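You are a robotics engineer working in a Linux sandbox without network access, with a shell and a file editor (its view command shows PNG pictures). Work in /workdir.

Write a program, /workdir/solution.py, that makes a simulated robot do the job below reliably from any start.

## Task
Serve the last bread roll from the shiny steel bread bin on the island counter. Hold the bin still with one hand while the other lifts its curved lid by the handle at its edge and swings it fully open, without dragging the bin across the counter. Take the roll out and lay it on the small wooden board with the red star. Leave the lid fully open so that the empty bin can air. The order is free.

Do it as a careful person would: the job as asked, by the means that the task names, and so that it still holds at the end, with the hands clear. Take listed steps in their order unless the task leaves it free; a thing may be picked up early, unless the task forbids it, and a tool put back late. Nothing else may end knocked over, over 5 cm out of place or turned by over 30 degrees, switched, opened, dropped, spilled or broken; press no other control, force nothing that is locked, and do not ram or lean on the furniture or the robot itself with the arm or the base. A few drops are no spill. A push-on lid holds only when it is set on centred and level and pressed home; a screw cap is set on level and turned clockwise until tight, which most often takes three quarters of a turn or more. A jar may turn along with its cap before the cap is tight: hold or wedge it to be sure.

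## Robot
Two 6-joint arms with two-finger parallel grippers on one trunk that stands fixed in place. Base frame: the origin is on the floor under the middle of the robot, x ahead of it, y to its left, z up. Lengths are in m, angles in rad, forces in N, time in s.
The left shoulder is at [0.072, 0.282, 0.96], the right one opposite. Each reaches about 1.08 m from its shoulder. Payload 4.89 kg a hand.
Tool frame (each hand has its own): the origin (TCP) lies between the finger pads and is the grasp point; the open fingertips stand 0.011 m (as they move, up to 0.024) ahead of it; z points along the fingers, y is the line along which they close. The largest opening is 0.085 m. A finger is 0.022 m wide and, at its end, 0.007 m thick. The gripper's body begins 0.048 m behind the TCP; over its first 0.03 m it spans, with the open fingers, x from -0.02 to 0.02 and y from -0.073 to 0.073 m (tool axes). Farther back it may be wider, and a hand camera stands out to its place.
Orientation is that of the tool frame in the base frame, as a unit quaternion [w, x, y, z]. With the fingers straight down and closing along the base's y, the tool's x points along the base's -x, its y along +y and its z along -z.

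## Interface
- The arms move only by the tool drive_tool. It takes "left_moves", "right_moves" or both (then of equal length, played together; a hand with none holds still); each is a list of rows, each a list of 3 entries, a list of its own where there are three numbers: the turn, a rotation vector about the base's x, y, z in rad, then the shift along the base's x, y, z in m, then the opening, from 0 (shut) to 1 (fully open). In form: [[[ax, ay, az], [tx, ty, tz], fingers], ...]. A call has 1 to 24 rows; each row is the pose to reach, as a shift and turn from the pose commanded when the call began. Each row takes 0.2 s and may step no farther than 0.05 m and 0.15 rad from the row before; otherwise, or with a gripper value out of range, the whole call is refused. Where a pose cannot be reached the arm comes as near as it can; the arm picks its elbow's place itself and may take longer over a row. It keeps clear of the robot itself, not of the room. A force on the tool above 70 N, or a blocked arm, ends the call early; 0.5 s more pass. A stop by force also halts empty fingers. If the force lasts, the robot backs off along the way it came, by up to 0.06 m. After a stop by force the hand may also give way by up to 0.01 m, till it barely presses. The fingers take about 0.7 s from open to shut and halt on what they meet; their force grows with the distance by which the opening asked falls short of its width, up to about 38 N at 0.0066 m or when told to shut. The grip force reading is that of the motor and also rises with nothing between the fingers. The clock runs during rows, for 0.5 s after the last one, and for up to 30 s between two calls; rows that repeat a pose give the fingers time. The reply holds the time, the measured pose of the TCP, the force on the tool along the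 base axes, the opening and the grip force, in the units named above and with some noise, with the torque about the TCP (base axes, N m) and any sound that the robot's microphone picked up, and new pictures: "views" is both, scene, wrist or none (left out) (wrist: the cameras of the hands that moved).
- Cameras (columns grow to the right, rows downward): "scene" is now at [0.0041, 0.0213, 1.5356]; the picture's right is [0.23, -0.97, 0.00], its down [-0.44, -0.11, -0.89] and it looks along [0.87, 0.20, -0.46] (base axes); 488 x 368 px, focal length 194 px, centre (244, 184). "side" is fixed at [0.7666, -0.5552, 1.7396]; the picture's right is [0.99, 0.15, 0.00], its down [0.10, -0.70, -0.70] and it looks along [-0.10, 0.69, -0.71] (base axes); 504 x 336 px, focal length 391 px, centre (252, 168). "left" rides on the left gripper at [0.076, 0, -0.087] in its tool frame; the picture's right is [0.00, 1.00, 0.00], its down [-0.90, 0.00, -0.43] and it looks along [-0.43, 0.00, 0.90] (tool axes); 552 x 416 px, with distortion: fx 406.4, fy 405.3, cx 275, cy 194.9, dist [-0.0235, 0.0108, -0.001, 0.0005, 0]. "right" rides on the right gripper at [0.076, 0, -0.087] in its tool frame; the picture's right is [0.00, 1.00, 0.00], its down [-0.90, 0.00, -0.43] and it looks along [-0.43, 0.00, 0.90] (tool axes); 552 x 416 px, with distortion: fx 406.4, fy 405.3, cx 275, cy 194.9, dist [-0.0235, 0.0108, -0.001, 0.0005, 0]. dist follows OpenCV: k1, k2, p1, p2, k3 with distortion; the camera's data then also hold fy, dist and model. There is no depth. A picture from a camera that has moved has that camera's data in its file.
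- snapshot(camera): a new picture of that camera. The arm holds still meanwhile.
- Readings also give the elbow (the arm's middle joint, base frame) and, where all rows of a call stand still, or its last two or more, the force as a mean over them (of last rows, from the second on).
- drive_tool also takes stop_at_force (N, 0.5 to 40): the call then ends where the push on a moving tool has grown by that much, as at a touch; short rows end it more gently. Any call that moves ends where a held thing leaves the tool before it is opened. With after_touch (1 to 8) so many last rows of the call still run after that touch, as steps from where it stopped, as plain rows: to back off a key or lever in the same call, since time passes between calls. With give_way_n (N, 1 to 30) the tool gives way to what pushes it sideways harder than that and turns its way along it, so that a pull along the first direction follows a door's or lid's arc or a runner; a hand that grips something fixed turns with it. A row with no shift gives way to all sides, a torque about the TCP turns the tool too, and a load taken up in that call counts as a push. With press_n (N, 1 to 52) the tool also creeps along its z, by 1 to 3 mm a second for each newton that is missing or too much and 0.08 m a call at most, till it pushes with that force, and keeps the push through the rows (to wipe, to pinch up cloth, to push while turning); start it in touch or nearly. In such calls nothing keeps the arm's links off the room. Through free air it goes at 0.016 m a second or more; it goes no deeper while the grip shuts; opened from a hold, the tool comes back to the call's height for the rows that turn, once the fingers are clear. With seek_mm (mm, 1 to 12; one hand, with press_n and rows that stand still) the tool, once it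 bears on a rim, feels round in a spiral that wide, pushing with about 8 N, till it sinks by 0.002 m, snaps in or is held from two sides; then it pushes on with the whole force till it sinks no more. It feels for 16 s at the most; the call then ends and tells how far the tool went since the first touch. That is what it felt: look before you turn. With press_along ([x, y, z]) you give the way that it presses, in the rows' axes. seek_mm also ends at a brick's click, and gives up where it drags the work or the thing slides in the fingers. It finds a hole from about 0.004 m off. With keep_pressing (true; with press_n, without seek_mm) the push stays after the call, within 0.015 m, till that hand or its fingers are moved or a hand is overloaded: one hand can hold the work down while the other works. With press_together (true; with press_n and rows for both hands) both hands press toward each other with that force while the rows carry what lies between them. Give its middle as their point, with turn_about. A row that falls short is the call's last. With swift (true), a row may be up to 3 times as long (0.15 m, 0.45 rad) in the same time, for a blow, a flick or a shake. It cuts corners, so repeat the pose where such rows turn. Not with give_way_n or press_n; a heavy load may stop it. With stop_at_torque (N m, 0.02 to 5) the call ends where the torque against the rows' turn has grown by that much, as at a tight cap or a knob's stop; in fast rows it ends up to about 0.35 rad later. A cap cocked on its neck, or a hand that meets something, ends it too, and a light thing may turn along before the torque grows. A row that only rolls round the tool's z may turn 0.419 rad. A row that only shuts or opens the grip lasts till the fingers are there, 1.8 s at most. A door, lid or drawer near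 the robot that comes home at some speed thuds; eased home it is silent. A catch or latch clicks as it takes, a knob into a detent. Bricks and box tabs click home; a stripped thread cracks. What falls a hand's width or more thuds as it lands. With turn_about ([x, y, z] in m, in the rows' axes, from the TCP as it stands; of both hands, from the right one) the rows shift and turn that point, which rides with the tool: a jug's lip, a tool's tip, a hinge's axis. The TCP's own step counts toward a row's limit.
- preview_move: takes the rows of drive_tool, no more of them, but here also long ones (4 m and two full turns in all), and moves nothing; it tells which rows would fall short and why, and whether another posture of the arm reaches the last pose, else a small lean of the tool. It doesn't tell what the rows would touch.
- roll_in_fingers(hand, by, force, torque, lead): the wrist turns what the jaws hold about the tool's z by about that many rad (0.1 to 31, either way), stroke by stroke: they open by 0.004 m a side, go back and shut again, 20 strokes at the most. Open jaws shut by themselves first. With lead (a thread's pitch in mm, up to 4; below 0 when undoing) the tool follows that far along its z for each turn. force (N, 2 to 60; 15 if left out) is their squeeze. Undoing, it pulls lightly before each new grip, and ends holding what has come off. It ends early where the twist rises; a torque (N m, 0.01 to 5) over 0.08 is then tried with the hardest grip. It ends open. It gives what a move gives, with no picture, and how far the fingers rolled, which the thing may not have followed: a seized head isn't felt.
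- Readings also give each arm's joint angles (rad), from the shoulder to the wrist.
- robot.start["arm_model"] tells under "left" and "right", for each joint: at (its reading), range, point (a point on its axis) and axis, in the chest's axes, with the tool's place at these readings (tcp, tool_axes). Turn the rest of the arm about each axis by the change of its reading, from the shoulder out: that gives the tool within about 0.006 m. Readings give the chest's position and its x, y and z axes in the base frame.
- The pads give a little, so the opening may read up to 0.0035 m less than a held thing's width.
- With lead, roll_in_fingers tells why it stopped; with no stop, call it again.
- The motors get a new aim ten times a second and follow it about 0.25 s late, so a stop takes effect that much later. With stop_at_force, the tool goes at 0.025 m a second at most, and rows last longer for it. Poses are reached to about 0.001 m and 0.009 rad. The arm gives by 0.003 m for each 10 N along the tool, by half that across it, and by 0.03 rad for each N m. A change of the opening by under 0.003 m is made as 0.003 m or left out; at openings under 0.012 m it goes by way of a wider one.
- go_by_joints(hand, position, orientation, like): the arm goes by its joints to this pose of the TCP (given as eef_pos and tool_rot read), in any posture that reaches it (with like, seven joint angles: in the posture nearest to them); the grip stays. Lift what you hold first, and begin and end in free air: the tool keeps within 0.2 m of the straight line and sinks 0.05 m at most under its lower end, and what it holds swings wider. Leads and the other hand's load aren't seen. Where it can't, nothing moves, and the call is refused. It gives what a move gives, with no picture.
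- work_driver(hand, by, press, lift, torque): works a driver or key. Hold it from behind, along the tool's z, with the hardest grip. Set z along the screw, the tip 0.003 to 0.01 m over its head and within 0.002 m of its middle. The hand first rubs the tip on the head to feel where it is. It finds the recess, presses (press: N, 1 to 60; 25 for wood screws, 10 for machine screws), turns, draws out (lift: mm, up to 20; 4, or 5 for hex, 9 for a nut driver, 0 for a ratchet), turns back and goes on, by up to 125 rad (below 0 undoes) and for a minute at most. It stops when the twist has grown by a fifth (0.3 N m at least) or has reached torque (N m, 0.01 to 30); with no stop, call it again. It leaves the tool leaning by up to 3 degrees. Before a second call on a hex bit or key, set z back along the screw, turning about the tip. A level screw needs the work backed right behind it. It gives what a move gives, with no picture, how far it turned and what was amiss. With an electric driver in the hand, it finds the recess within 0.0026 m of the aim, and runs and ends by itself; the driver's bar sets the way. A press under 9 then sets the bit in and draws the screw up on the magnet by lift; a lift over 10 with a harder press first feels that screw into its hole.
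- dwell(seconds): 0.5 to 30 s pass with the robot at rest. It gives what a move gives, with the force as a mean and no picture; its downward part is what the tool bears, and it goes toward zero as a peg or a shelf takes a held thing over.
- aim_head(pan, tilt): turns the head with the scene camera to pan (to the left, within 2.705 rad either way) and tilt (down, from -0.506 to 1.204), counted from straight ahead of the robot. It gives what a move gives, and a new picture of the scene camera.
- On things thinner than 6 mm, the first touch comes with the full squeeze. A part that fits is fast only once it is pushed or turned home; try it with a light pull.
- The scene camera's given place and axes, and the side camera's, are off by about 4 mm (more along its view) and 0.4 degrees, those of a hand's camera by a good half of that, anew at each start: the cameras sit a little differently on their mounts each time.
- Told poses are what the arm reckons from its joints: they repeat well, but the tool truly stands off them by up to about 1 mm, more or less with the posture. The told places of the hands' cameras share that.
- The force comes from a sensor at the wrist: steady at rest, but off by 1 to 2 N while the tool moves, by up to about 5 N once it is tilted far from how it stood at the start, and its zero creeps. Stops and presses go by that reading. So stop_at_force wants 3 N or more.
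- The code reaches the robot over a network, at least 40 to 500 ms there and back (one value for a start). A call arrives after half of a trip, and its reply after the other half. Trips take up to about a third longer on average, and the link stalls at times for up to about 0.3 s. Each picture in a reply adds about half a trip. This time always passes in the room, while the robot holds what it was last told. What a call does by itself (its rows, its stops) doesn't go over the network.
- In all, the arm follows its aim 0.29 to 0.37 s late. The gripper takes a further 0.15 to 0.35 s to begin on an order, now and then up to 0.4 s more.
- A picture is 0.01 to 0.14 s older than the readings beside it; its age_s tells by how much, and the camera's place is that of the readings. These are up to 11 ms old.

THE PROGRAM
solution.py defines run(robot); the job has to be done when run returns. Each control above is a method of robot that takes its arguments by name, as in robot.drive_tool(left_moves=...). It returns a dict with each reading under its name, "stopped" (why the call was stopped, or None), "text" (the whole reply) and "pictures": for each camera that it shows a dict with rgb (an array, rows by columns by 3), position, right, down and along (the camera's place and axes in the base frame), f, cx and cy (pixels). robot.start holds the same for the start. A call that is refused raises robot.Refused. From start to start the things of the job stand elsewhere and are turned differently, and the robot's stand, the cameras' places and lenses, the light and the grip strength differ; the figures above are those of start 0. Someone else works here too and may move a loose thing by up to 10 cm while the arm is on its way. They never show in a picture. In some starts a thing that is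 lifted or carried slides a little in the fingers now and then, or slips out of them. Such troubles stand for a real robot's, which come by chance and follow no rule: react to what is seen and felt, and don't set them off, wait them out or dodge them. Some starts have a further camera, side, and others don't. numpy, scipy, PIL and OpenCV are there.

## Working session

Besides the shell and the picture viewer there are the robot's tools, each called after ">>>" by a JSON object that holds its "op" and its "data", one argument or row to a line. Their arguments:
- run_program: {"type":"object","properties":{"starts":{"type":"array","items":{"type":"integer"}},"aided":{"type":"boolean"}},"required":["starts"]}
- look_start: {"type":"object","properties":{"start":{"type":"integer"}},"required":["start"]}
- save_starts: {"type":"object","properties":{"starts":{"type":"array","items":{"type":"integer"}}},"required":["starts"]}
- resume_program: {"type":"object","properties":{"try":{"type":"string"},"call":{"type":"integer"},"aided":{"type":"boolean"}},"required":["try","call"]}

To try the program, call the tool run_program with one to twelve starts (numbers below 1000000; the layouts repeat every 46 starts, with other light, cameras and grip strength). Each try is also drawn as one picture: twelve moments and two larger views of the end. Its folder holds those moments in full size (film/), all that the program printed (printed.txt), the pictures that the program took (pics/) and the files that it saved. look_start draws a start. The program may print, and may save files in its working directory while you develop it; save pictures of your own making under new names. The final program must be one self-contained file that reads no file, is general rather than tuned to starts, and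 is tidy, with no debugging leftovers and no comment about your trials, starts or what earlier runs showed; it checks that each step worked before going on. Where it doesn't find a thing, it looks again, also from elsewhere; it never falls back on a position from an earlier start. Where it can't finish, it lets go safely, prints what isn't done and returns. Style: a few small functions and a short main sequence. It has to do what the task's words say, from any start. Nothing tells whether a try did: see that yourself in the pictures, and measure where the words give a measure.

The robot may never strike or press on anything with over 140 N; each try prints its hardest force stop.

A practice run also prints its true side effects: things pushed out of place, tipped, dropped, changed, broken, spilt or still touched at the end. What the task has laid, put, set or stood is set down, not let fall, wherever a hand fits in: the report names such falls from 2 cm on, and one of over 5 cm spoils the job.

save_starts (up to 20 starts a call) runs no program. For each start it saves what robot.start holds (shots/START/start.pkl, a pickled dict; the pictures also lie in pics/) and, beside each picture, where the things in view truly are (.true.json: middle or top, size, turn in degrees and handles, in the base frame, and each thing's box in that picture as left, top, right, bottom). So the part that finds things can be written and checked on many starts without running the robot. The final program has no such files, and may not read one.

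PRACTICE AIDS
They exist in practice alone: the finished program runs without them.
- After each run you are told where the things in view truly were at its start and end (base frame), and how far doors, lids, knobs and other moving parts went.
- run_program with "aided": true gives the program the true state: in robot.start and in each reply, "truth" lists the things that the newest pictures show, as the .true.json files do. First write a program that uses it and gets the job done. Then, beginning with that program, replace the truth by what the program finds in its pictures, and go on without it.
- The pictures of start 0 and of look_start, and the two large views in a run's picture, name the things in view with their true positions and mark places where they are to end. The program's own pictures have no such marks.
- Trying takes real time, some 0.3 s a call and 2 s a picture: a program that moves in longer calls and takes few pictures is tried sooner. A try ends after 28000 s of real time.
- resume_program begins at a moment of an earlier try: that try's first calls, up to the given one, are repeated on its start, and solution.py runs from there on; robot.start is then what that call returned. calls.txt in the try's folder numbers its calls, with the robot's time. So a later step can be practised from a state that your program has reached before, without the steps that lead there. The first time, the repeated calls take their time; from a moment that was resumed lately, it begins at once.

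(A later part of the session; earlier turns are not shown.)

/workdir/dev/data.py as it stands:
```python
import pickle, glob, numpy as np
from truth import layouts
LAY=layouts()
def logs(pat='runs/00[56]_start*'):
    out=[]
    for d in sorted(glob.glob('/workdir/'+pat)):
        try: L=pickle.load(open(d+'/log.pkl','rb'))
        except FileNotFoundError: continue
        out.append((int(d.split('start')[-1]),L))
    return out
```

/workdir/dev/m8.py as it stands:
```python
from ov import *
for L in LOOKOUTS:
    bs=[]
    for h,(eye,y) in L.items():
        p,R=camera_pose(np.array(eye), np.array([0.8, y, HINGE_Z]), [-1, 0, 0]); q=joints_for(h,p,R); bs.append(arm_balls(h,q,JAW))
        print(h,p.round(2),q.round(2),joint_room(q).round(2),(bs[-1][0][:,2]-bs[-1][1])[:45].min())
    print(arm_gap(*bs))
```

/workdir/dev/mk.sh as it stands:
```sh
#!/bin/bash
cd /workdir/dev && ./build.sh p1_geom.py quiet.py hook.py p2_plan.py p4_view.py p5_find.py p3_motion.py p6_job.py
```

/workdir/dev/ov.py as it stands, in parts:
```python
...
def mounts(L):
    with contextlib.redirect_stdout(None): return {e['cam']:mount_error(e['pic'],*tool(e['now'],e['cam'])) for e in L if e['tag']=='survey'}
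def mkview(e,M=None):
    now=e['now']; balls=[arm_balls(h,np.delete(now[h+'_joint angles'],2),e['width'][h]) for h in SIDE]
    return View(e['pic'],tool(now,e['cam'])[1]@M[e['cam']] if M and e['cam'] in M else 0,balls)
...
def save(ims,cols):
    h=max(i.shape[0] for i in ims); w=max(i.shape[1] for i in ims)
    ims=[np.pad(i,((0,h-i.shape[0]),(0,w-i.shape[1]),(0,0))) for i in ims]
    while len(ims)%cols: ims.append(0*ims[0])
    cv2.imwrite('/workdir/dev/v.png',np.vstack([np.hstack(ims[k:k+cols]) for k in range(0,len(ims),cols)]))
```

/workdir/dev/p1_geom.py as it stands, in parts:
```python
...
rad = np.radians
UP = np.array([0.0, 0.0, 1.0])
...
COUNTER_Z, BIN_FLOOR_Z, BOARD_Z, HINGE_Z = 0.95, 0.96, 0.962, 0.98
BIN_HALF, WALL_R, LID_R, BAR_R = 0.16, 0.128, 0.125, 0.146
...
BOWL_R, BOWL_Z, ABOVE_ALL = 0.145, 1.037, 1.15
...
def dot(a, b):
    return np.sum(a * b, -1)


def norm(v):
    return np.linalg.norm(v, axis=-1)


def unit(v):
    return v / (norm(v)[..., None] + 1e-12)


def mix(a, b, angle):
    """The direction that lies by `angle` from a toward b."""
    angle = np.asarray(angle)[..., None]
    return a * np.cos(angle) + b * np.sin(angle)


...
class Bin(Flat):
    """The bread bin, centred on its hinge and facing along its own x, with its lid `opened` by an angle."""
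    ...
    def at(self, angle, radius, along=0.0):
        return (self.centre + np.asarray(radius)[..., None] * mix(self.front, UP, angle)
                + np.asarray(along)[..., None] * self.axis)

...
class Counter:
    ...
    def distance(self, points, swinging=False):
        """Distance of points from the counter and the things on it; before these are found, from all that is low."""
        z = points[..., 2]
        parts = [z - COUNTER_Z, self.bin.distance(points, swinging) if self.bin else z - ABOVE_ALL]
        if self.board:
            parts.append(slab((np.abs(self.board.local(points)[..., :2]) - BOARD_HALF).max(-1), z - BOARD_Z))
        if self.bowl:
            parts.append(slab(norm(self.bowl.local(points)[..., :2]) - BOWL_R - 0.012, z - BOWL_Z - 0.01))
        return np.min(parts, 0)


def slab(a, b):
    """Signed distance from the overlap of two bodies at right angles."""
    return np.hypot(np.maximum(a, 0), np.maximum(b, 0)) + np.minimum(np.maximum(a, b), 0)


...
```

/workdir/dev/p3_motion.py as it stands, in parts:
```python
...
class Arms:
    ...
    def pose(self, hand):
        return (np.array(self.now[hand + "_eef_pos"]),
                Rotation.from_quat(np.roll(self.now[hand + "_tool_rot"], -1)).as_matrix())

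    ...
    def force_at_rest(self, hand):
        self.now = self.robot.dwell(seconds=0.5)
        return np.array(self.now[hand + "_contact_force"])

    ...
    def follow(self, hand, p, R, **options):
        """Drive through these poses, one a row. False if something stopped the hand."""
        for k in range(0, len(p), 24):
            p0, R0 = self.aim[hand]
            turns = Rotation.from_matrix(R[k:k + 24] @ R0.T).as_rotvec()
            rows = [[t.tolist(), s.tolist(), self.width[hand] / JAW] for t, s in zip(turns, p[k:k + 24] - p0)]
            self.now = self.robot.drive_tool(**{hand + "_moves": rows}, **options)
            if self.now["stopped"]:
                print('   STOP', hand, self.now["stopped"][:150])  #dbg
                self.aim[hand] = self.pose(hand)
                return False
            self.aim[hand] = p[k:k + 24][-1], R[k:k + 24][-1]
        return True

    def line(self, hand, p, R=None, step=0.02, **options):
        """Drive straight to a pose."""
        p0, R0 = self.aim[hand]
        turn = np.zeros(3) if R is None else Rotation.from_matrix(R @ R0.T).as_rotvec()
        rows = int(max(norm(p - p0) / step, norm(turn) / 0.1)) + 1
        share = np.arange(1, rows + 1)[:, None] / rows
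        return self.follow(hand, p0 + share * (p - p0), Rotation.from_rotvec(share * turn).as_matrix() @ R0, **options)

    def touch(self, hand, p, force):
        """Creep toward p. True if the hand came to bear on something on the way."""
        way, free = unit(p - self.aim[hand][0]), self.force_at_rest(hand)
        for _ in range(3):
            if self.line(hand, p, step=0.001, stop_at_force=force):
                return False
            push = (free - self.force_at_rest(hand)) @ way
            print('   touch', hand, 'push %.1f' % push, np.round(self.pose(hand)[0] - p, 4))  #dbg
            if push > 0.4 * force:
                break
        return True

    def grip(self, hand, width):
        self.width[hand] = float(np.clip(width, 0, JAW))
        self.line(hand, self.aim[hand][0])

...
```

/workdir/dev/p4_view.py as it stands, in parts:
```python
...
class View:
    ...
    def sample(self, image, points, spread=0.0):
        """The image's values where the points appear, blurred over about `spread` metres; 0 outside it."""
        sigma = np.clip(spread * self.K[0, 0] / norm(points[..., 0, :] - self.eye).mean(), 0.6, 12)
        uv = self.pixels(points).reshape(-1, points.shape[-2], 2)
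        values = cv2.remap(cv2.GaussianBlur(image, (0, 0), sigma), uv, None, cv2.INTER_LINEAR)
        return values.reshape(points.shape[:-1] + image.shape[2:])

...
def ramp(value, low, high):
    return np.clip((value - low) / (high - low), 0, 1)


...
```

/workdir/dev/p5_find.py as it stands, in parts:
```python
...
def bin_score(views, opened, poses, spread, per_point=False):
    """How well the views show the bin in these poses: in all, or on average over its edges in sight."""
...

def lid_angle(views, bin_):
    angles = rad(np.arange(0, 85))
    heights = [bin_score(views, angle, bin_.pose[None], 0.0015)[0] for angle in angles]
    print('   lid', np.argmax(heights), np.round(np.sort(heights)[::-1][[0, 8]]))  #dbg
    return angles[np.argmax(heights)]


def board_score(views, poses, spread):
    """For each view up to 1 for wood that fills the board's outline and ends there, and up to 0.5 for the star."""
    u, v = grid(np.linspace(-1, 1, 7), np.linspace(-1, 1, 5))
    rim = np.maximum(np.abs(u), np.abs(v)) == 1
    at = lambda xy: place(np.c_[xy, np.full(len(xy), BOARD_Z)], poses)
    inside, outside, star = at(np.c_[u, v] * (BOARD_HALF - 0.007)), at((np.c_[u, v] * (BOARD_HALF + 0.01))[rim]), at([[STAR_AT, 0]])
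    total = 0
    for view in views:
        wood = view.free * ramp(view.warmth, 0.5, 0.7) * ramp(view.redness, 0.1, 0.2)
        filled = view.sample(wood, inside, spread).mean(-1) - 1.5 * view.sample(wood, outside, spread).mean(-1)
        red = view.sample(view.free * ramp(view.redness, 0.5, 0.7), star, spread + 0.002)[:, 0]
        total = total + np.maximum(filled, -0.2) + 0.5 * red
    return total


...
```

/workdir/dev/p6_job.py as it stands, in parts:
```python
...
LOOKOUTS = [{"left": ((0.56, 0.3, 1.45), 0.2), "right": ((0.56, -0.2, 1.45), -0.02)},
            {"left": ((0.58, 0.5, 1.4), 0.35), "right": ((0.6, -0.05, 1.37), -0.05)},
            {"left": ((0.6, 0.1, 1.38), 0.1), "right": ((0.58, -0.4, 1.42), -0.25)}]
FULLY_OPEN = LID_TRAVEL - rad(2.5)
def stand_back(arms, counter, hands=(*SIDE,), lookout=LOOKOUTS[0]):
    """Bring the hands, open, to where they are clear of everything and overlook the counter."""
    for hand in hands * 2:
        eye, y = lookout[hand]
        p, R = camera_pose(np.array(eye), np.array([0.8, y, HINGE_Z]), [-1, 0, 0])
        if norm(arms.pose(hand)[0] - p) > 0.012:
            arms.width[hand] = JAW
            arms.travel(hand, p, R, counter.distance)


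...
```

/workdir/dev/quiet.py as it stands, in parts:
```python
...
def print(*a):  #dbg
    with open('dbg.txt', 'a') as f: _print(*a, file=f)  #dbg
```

```bash
cd /workdir/runs; cat 009_start0/dbg.txt | grep -v "^   pic"; echo ------; cat 009_start17/dbg.txt | grep -v -E "^   (pic|route|travel)"
```

```text
   mount [ 0.     -0.0008  0.    ] 1.77
   mount [-0.001   0.0002 -0.0008] 2.10
SURVEY
   route left lack 0.039 gaps -0.051 -0.064 min -0.064 bend 0.00
   travel left [-0.0003 -0.0013  0.0002] rows 6
   route right lack 0.038 gaps -0.048 -0.068 min -0.068 bend 0.40
   travel right [-0.001   0.0001  0.0002] rows 12
   lid 0 [199. 139.]
   fit_bin [0.9073 0.1983 3.1469] [0.85 0.96] opened 0.0
   board [ 0.889  -0.077   3.2932] 3.87 [0.73, 1.26, 0.58, 1.3]
   bowl [ 0.8327 -0.3313  0.    ] 2.76
OPEN 0.2152122070793096 right [ 1.    1.57  0.    0.31 -0.63 -1.  ] [ 0.    0.26 -0.52 -1.  ]
   route left lack 0.000 gaps 0.137 0.073 min 0.041 bend 0.00
   travel left [-0.0002  0.0003 -0.0002] rows 21
   route right lack 0.000 gaps 0.133 0.059 min 0.059 bend 0.00
   travel right [ 0.0004 -0.0003  0.0001] rows 18
   fit_bin [0.9083 0.1997 3.1469] [1.19 0.86] opened 0.0
   STOP right stopped in row 14 (right hand): the force on the tool changed by as much as was asked; the commanded pose now lies on the row's line, as far along as 
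   touch right push -0.3 [ 0.0001 -0.0001  0.0055]
   STOP right stopped in row 5 (right hand): the force on the tool changed by as much as was asked; the commanded pose now lies on the row's line, as far along as t
   touch right push 0.2 [-0.     -0.0002  0.0055]
   STOP right stopped in row 5 (right hand): the force on the tool changed by as much as was asked; the commanded pose now lies on the row's line, as far along as t
   touch right push -0.1 [-0.0001 -0.0003  0.0055]
   hold [-0.0007 -0.0006 -0.0007] [ 1.4  0.  22.7]
   swing 0.3 0.0081 [1.7, 0.5, -2.9]
   swing 76.0 0.0081 [-0.4, -2.9, -3.1]
   swing 76.0 0.0081 [-0.4, -2.9, -3.1]
   swing 76.0 0.0081 [-0.4, -2.9, -3.1]
   STOP left stopped in row 19 (left hand): the force on the tool changed by as much as was asked; the commanded pose now lies on the row's line, as far along as t
   swing 81.9 0.0081 [-0.6, -1.8, -3.8]
   swing 81.9 0.0081 [-0.6, -1.8, -3.8]
SURVEY
   route left lack 0.000 gaps 0.058 0.136 min 0.058 bend 0.00
   travel left [-0.      0.     -0.0003] rows 18
   route right lack 0.000 gaps 0.025 0.132 min 0.025 bend 0.00
   travel right [ 0.0005  0.0001 -0.0011] rows 18
   lid 2 [141. 124.]
   fit_bin [0.9073 0.1983 3.1449] [0.57 0.74] opened 2.0
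   board [ 0.889  -0.077   3.2998] 3.84 [0.72, 1.27, 0.55, 1.3]
OPEN 0.2152122070793096 right [ 1.    1.57  0.    0.31 -0.63 -1.  ] [ 0.    0.26 -0.52 -1.  ]
   route left lack 0.000 gaps 0.136 0.075 min 0.044 bend 0.00
   travel left [-0.0004 -0.0007  0.0003] rows 21
   route right lack 0.000 gaps 0.133 0.059 min 0.059 bend 0.00
   travel right [-0.0003  0.0005 -0.0002] rows 18
   fit_bin [0.9097 0.2003 3.1449] [0.98 0.24] opened 2.0
SURVEY
   route left lack 0.000 gaps 0.072 0.136 min 0.053 bend 0.00
   travel left [-0.0004  0.0005 -0.0011] rows 21
   route right lack 0.000 gaps 0.050 0.132 min 0.050 bend 0.00
   travel right [ 0.0001 -0.0012  0.0003] rows 18
   lid 2 [150. 128.]
   fit_bin [0.9073 0.1983 3.1449] [0.57 0.73] opened 2.0
   board [ 0.889  -0.077   3.2932] 3.86 [0.72, 1.26, 0.58, 1.3]
OPEN 0.2152122070793096 right [ 1.    1.57  0.    0.31 -0.63 -1.  ] [ 0.    0.26 -0.52 -1.  ]
   route left lack 0.000 gaps 0.137 0.075 min 0.044 bend 0.00
   travel left [-0.0008  0.0007  0.0001] rows 21
   route right lack 0.000 gaps 0.133 0.059 min 0.059 bend 0.00
   travel right [-0.0006  0.0005  0.0004] rows 18
   fit_bin [0.9093 0.2003 3.1449] [0.98 0.26] opened 2.0
SURVEY
   route left lack 0.000 gaps 0.071 0.136 min 0.051 bend 0.00
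   travel left [0.0002 0.0001 0.0004] rows 21
   route right lack 0.000 gaps 0.049 0.132 min 0.049 bend 0.00
   travel right [ 0.0005 -0.0008  0.001 ] rows 18
   lid 2 [145. 125.]
   fit_bin [0.9073 0.1983 3.1449] [0.55 0.72] opened 2.0
   board [ 0.889  -0.077   3.2976] 3.86 [0.72, 1.26, 0.59, 1.3]
OPEN 0.2152122070793096 right [ 1.    1.57  0.    0.31 -0.63 -1.  ] [ 0.    0.26 -0.52 -1.  ]
   route left lack 0.000 gaps 0.137 0.075 min 0.044 bend 0.00
   travel left [-0.0001 -0.0007  0.0003] rows 21
   route right lack 0.000 gaps 0.132 0.059 min 0.059 bend 0.00
   travel right [ 0.0003  0.     -0.    ] rows 18
   fit_bin [0.9103 0.2003 3.1449] [0.9  0.22] opened 2.0
SURVEY
   route left lack 0.000 gaps 0.070 0.136 min 0.051 bend 0.00
   travel left [-0.0006 -0.0006  0.0008] rows 21
   route right lack 0.000 gaps 0.051 0.132 min 0.051 bend 0.00
   travel right [ 0.0004 -0.0009 -0.0021] rows 18
   lid 3 [149. 125.]
   fit_bin [0.9073 0.1983 3.1449] [0.56 0.75] opened 3.0
   board [ 0.889  -0.077   3.2878] 3.85 [0.73, 1.25, 0.57, 1.3]
Could not open the lid and lay the roll on the board: the lid is not fully open
------
   mount [-0.0008  0.0013 -0.0047] 1.78
   mount [-0.0028  0.0017  0.0008] 1.66
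SURVEY
   lid 0 [182. 150.]
   fit_bin [0.8247 0.1747 2.0977] [0.84 1.04] opened 0.0
   board [ 0.911  -0.177   3.4874] 2.91 [0.44, 1.01, 0.52, 0.94]
   bowl [ 0.842  -0.4333  0.    ] 2.29
OPEN 0.18968008760653648 right [ 1.    1.57  0.    0.31  0.63 -1.  ] [ 0.17  0.26 -0.26 -1.  ]
   fit_bin [0.8247 0.1753 2.0977] [1.15 0.65] opened 0.0
   STOP right stopped in row 12 (right hand): the force on the tool changed by as much as was asked; the commanded pose now lies on the row's line, as far along as 
   touch right push -0.2 [-0.0001 -0.001   0.0067]
   STOP right stopped in row 5 (right hand): the force on the tool changed by as much as was asked; the commanded pose now lies on the row's line, as far along as t
   touch right push -0.1 [-0.0001 -0.0011  0.0067]
   STOP right stopped in row 4 (right hand): the force on the tool changed by as much as was asked; the commanded pose now lies on the row's line, as far along as t
   touch right push -0.1 [-0.0001 -0.0011  0.0067]
   hold [-0.0003 -0.0014  0.0005] [ 1.2  1.9 24.3]
   swing 0.1 0.0076 [1.7, 1.3, -0.7]
   swing 75.9 0.008 [1.2, 0.8, -3.1]
   swing 75.9 0.008 [1.2, 0.8, -3.1]
   swing 75.9 0.008 [1.2, 0.8, -3.1]
   STOP left stopped in row 17 (left hand): the force on the tool changed by as much as was asked; the commanded pose now lies on the row's line, as far along as t
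   swing 81.6 0.008 [2.6, 1.8, -0.7]
   swing 81.6 0.008 [2.6, 1.8, -0.7]
SURVEY
   lid 67 [160. 143.]
   fit_bin [0.824  0.1743 2.0997] [0.73 0.84] opened 67.0
   board [ 0.911  -0.176   3.4994] 2.98 [0.47, 0.98, 0.57, 0.96]
OPEN 0.11925771984649644 right [ 1.    1.57  0.    0.31  0.21 -1.  ] [ 0.    0.   -0.26 -1.  ]
   fit_bin [0.823  0.177  2.0997] [1.08 0.44] opened 67.0
SURVEY
   lid 82 [173. 163.]
   fit_bin [0.825  0.173  2.0917] [0.74 1.1 ] opened 82.0
   board [ 0.911  -0.176   3.4896] 2.97 [0.47, 0.99, 0.56, 0.95]
LOCATE
   roll [0.8724 0.2304 3.5372] 0.98 [0.98, -0.0]
   look left 0.08
   roll [0.8728 0.2322 0.496 ] 0.97 [0.97]
   carry left [1.76 0.29 1.45] z [ 0.74 -0.37 -0.56] x [ 0.5  -0.25  0.83]
   carry right [120.29 110.02   0.25] z [ 0.69  0.3  -0.65] x [-0.65 -0.13 -0.75]
   carry left [1.76 0.29 1.45] z [ 0.74 -0.37 -0.56] x [ 0.5  -0.25  0.83]
   carry right [120.29 110.02   0.25] z [ 0.69  0.3  -0.65] x [-0.65 -0.13 -0.75]
CARRY left 3.49
   roll [0.8722 0.2316 0.4552] 0.86 [0.86]
   shift [0.0001 0.0008 0.0002]
   holds [0.69 0.81 0.85 0.95 0.97 0.83 0.63 0.72 0.83 0.88 0.83 0.83] 0.0467 [1.6, 2.0, 1.3]
LAY [ 0.871 -0.188  0.987] 1.45
   holds [0.69 0.89 0.95 0.89 0.89 0.88 0.53 0.74 0.85 0.77 0.81 0.69] 0.0467 [1.1, 1.7, 1.4]
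   board [ 0.912  -0.178   3.4514] 1.42 [0.64, 0.12, -0.0, 0.66]
   STOP left stopped in row 24 (left hand): the force on the tool changed by as much as was asked; the commanded pose now lies on the row's line, as far along as t
   touch left push 1.6 [-0.0001 -0.0002  0.0242]
   set down True [-0.0001 -0.0002 -0.0008]
SURVEY
   lid 66 [171. 157.]
   fit_bin [0.8243 0.173  2.0917] [0.77 0.86] opened 66.0
   board [ 0.909  -0.176   3.4656] 2.63 [0.49, 0.83, 0.59, 0.71]
LOCATE
   roll [ 0.873  -0.1768  1.4384] 1.22 [0.71, 0.51]
   look right 0.03
   roll [ 0.8872 -0.1862  3.6696] 0.85 [0.85]
SURVEY
   lid 82 [168. 154.]
   fit_bin [0.825  0.1727 2.0957] [0.73 1.07] opened 82.0
   board [ 0.91   -0.175   3.4612] 2.60 [0.49, 0.77, 0.61, 0.72]
Done: the roll lies on the board and the lid is fully open.
```

View /workdir/runs/009_start17/film.png

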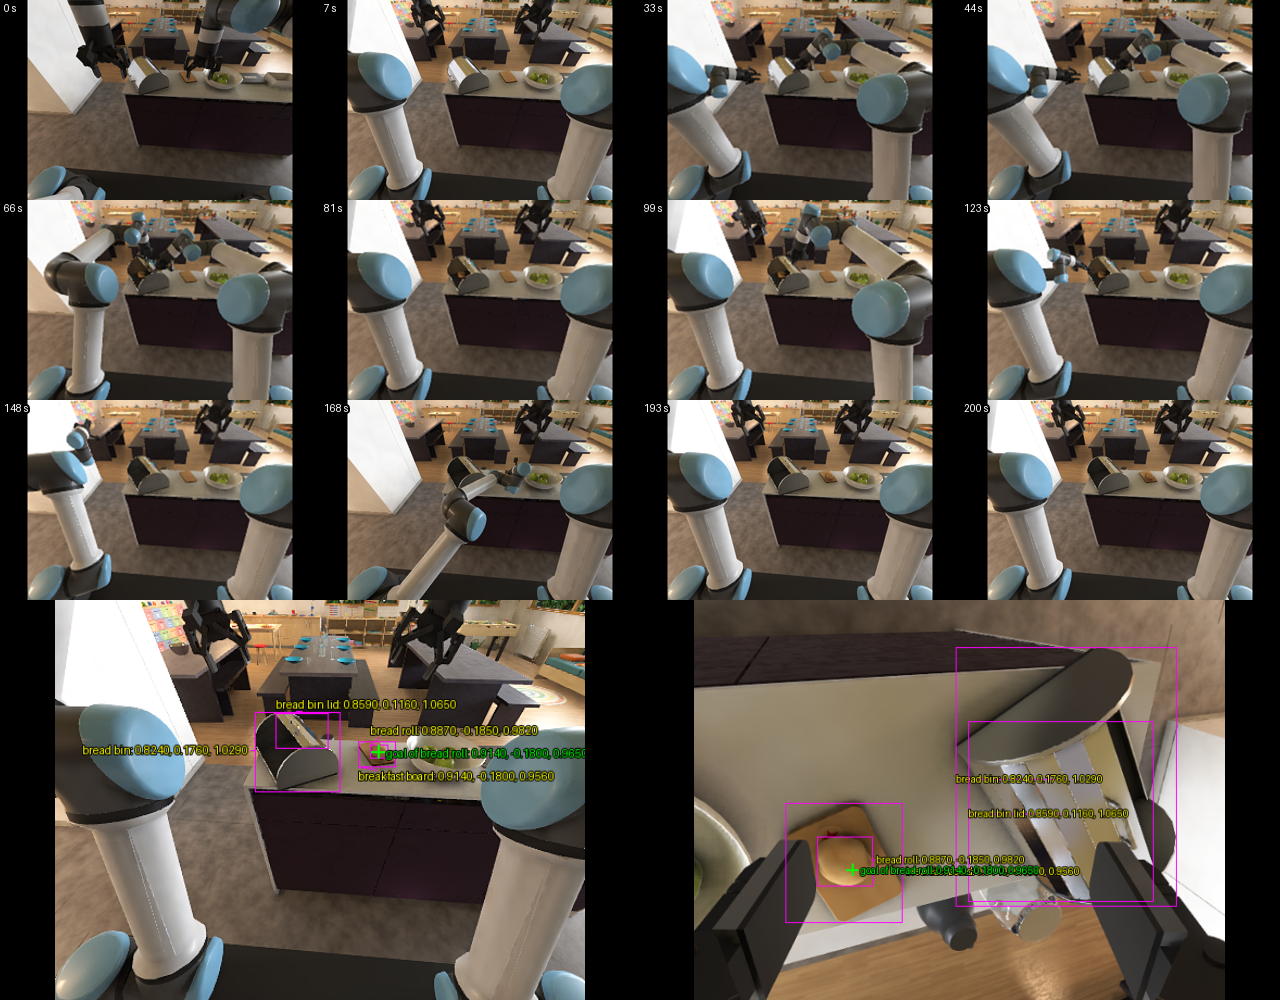

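```bash
cd /workdir/dev && cat >> ov.py <<'E'
def load(run):
    out=[]; f=open(f'/workdir/runs/{run}/log.pkl','rb')
    while True:
        try: out.append(pickle.load(f))
        except EOFError: return out
def vw(e): return mkview(e,e['mount'])
E
cat > sl.py <<'E'
from ov import *
import sys
ims=[]; cols=int(sys.argv[1]); sc=float(sys.argv[2])
for a in sys.argv[3:]:
    run,idx=a.split(':'); L=load(run)
    for k in ([int(v) for v in idx.split(',')] if idx[0].isdigit() else [k for k,e in enumerate(L) if e['tag']==idx]):
        e=L[k]; im=cv2.resize(e['pic']['rgb'][...,::-1],None,fx=sc,fy=sc,interpolation=cv2.INTER_AREA); cv2.putText(im,f"{run} {k} {e['tag']} {e['cam']}",(3,15),0,0.5,(0,255,0),1); ims.append(im)
save(ims,cols)
E
grep "   pic" ../runs/009_start17/dbg.txt | tr -s ' \n' ' '; python3 sl.py 4 0.85 009_start0:6,7,8,9 009_start17:6,7,8,9 009_start1:6,7,8,9
```

```text
 pic 0 survey left t 6 pic 1 survey right t 6 pic 2 survey scene t 6 pic 3 survey side t 6 pic 4 try_opening right t 26 pic 5 try_opening left t 26 pic 6 survey left t 82 pic 7 survey right t 82 pic 8 survey scene t 82 pic 9 survey side t 82 pic 10 try_opening right t 94 pic 11 try_opening left t 94 pic 12 survey left t 104 pic 13 survey right t 104 pic 14 survey scene t 104 pic 15 survey side t 104 pic 16 locate_roll left t 108 pic 17 pick_roll left t 130 pic 18 holds_roll left t 139 pic 19 holds_roll left t 164 pic 20 lay_roll left t 164 pic 21 lay_roll right t 164 pic 22 lay_roll scene t 164 pic 23 lay_roll side t 164 pic 24 survey left t 192 pic 25 survey right t 192 pic 26 survey scene t 192 pic 27 survey side t 192 pic 28 locate_roll right t 197 pic 29 survey left t 199 pic 30 survey right t 199 pic 31 survey scene t 199 pic 32 survey side t 199 
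```

View /workdir/dev/v.png

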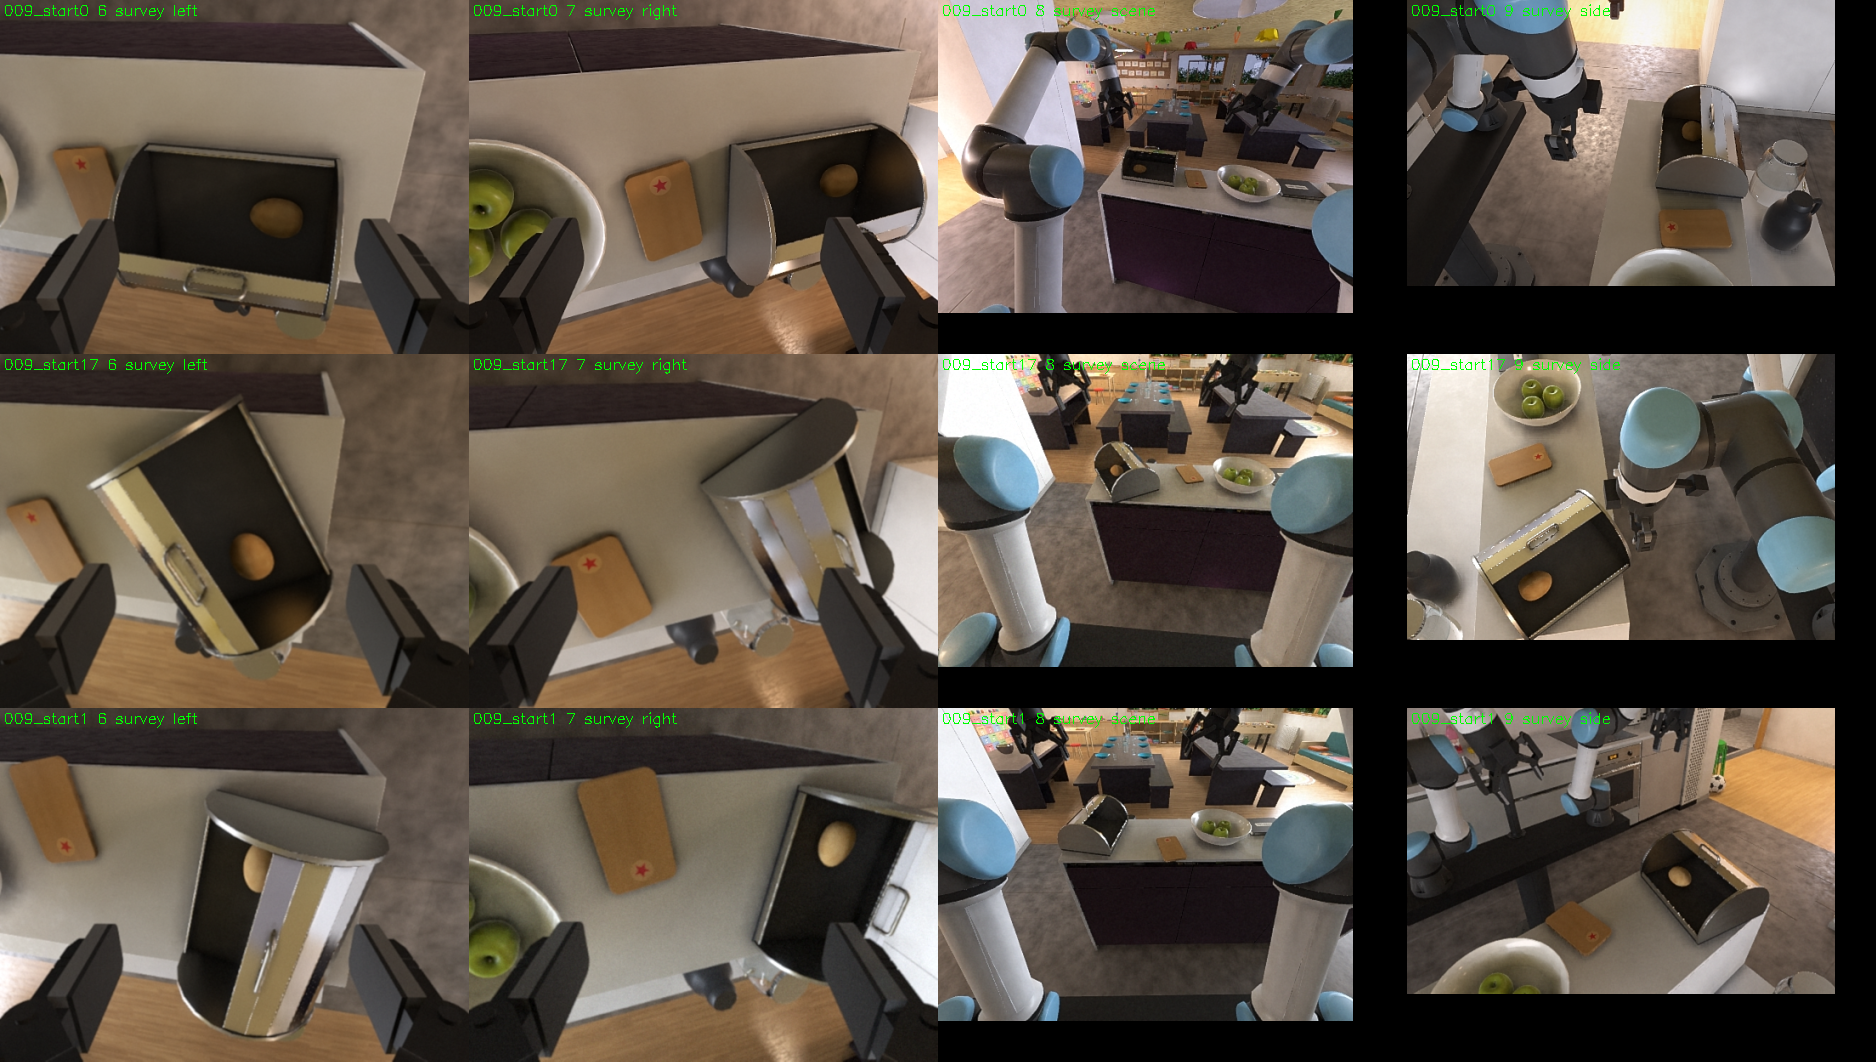

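```bash
cd /workdir/dev && python3 - <<'E'
s=open('p5_find.py').read()
a=s.index('def lid_angle'); b=s.index('def board_score')
s=s[:a]+'''def lid_angle(views, bin_):
    """How far the lid is open: its edges have to fit, and the dark inside has to show up to its rim."""
    angles = rad(np.arange(0, 86))
    heights = np.array([bin_score(views, angle, bin_.pose[None], 0.0015)[0] for angle in angles])
    h0 = heights.copy()  #dbg
    points = bin_.at(angles[:, None], LID_R, np.linspace(-0.11, 0.11, 9))
    for view in views:
        facing = dot(unit(view.eye - points), mix(bin_.front, UP, angles)[:, None]) > 0.25
        dark = view.free * (0.5 - ramp(view.tone[..., 1], np.log(60), np.log(100)))
        heights += 3 * np.cumsum((view.sample(dark, points) * facing).mean(-1))
    far = np.abs(np.arange(86) - heights.argmax()) > 5  #dbg
    print('   lid', np.argmax(heights), 'margin %.0f' % (heights.max() - heights[far].max()), 'edges alone', np.argmax(h0))  #dbg
    return angles[heights.argmax()]


'''+s[b:]
open('p5_find.py','w').write(s)
s=open('p1_geom.py').read()
s=s.replace("if self.bin else z - ABOVE_ALL]","if self.bin else slab(0.45 - points[..., 0], z - ABOVE_ALL)]")
open('p1_geom.py','w').write(s)
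s=open('p6_job.py').read()
s=s.replace("np.array([0.8, y, HINGE_Z])","np.array([0.85, y, HINGE_Z])")
s=s.replace("((0.6, -0.05, 1.37), -0.05)","((0.56, -0.05, 1.35), -0.05)").replace("((0.6, 0.1, 1.38), 0.1)","((0.56, 0.1, 1.37), 0.1)")
open('p6_job.py','w').write(s)
s=open('p3_motion.py').read()
a=s.index('    def touch'); b=s.index('    def grip')
s=s[:a]+'''    def touch(self, hand, p, force):
        """Creep toward p until the hand bears on something or gets no farther. False if it meets nothing."""
        way, free = unit(p - self.aim[hand][0]), self.force_at_rest(hand)
        for _ in range(3):
            before = self.aim[hand][0]
            if self.line(hand, p, step=0.001, stop_at_force=force):
                return False
            print('   touch', hand, 'push %.1f' % ((free - self.force_at_rest(hand)) @ way), np.round(self.pose(hand)[0] - p, 4))  #dbg
            if norm(self.aim[hand][0] - before) < 0.0015 or (free - self.force_at_rest(hand)) @ way > 1:
                break
        return True

'''+s[b:]
s=s.replace("""print('   STOP', hand, self.now["stopped"][:150])""","""print('   STOP', hand, self.now["stopped"][:100])""")
open('p3_motion.py','w').write(s)
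E
sed -i 's/np.array(\[0.8, y/np.array([0.85, y/' m8.py; python3 m8.py
cat > v10.py <<'E'
from ov import *
for s,L in logs():
    t=np.array(LAY[s%46]['bin']); M=mounts(L)
    for tag in ('survey','end'):
        print(s,tag,end=' '); lid_angle([mkview(e,M) for e in L if e['tag']==tag],Bin(*t))
for run in ('009_start0','009_start1','009_start17'):
    L=load(run); s=int(run.split('start')[1])
    for k,e in enumerate(L):
        if e['tag']=='survey' and e['cam']=='left':
            print(run,k,end=' '); lid_angle([vw(e),vw(L[k+1])],Bin(*LAY[s]['bin']))
E
python3 v10.py
```

```text
left [0.64 0.28 1.37] [-0.09  0.34  0.58  1.    1.35 -0.07] 0.36 1.3516833891949007
right [ 0.64 -0.17  1.37] [0.05 0.38 0.55 1.03 1.21 0.08] 0.33 1.3471815543033405
0.33192434279235933
left [0.66 0.47 1.33] [-0.45  0.34  0.7   0.98  1.22 -0.45] 0.48 1.2990372721527137
right [ 0.65 -0.05  1.28] [0.39 0.44 0.72 1.37 1.65 0.39] 0.5 1.269463816559091
0.39235072394646764
left [0.65 0.1  1.3 ] [0.32 0.4  0.74 1.32 1.63 0.31] 0.52 1.287258429953556
right [ 0.66 -0.37  1.34] [-0.29  0.33  0.67  0.99  1.23 -0.27] 0.45 1.317923319274583
0.342401913748066
1 survey    lid 0 margin 60 edges alone 0
1 end    lid 82 margin 53 edges alone 82
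27 survey    lid 1 margin 27 edges alone 1
27 end    lid 83 margin 15 edges alone 83
5 survey    lid 1 margin 35 edges alone 1
5 end    lid 83 margin 60 edges alone 83
10 survey    lid 0 margin 49 edges alone 0
10 end    lid 83 margin 65 edges alone 83
12 survey    lid 0 margin 32 edges alone 0
12 end    lid 81 margin 45 edges alone 81
15 survey    lid 0 margin 46 edges alone 0
15 end    lid 79 margin 43 edges alone 79
17 survey    lid 1 margin 37 edges alone 1
17 end    lid 84 margin 28 edges alone 84
21 survey    lid 0 margin 70 edges alone 0
21 end    lid 82 margin 52 edges alone 2
24 survey    lid 0 margin 55 edges alone 0
24 end    lid 82 margin 60 edges alone 82
28 survey    lid 1 margin 54 edges alone 1
28 end    lid 83 margin 53 edges alone 83
4 survey    lid 1 margin 32 edges alone 1
4 end    lid 84 margin 21 edges alone 84
46 survey    lid 0 margin 56 edges alone 0
46 end    lid 80 margin 59 edges alone 80
59 survey    lid 0 margin 44 edges alone 0
59 end    lid 81 margin 68 edges alone 82
6 survey    lid 0 margin 71 edges alone 0
6 end    lid 81 margin 44 edges alone 81
77 survey    lid 0 margin 40 edges alone 0
77 end    lid 82 margin 24 edges alone 82
009_start0 0    lid 0 margin 50 edges alone 0
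009_start0 6    lid 81 margin 42 edges alone 1
009_start0 12    lid 81 margin 41 edges alone 1
009_start0 18    lid 81 margin 42 edges alone 1
009_start0 24    lid 81 margin 41 edges alone 1
009_start1 0    lid 0 margin 62 edges alone 0
009_start1 6    lid 82 margin 48 edges alone 82
009_start1 18    lid 82 margin 54 edges alone 82
009_start1 23    lid 82 margin 50 edges alone 82
009_start17 0    lid 1 margin 33 edges alone 1
009_start17 6    lid 83 margin 28 edges alone 67
009_start17 12    lid 83 margin 31 edges alone 67
009_start17 24    lid 83 margin 32 edges alone 67
009_start17 29    lid 84 margin 32 edges alone 84
```

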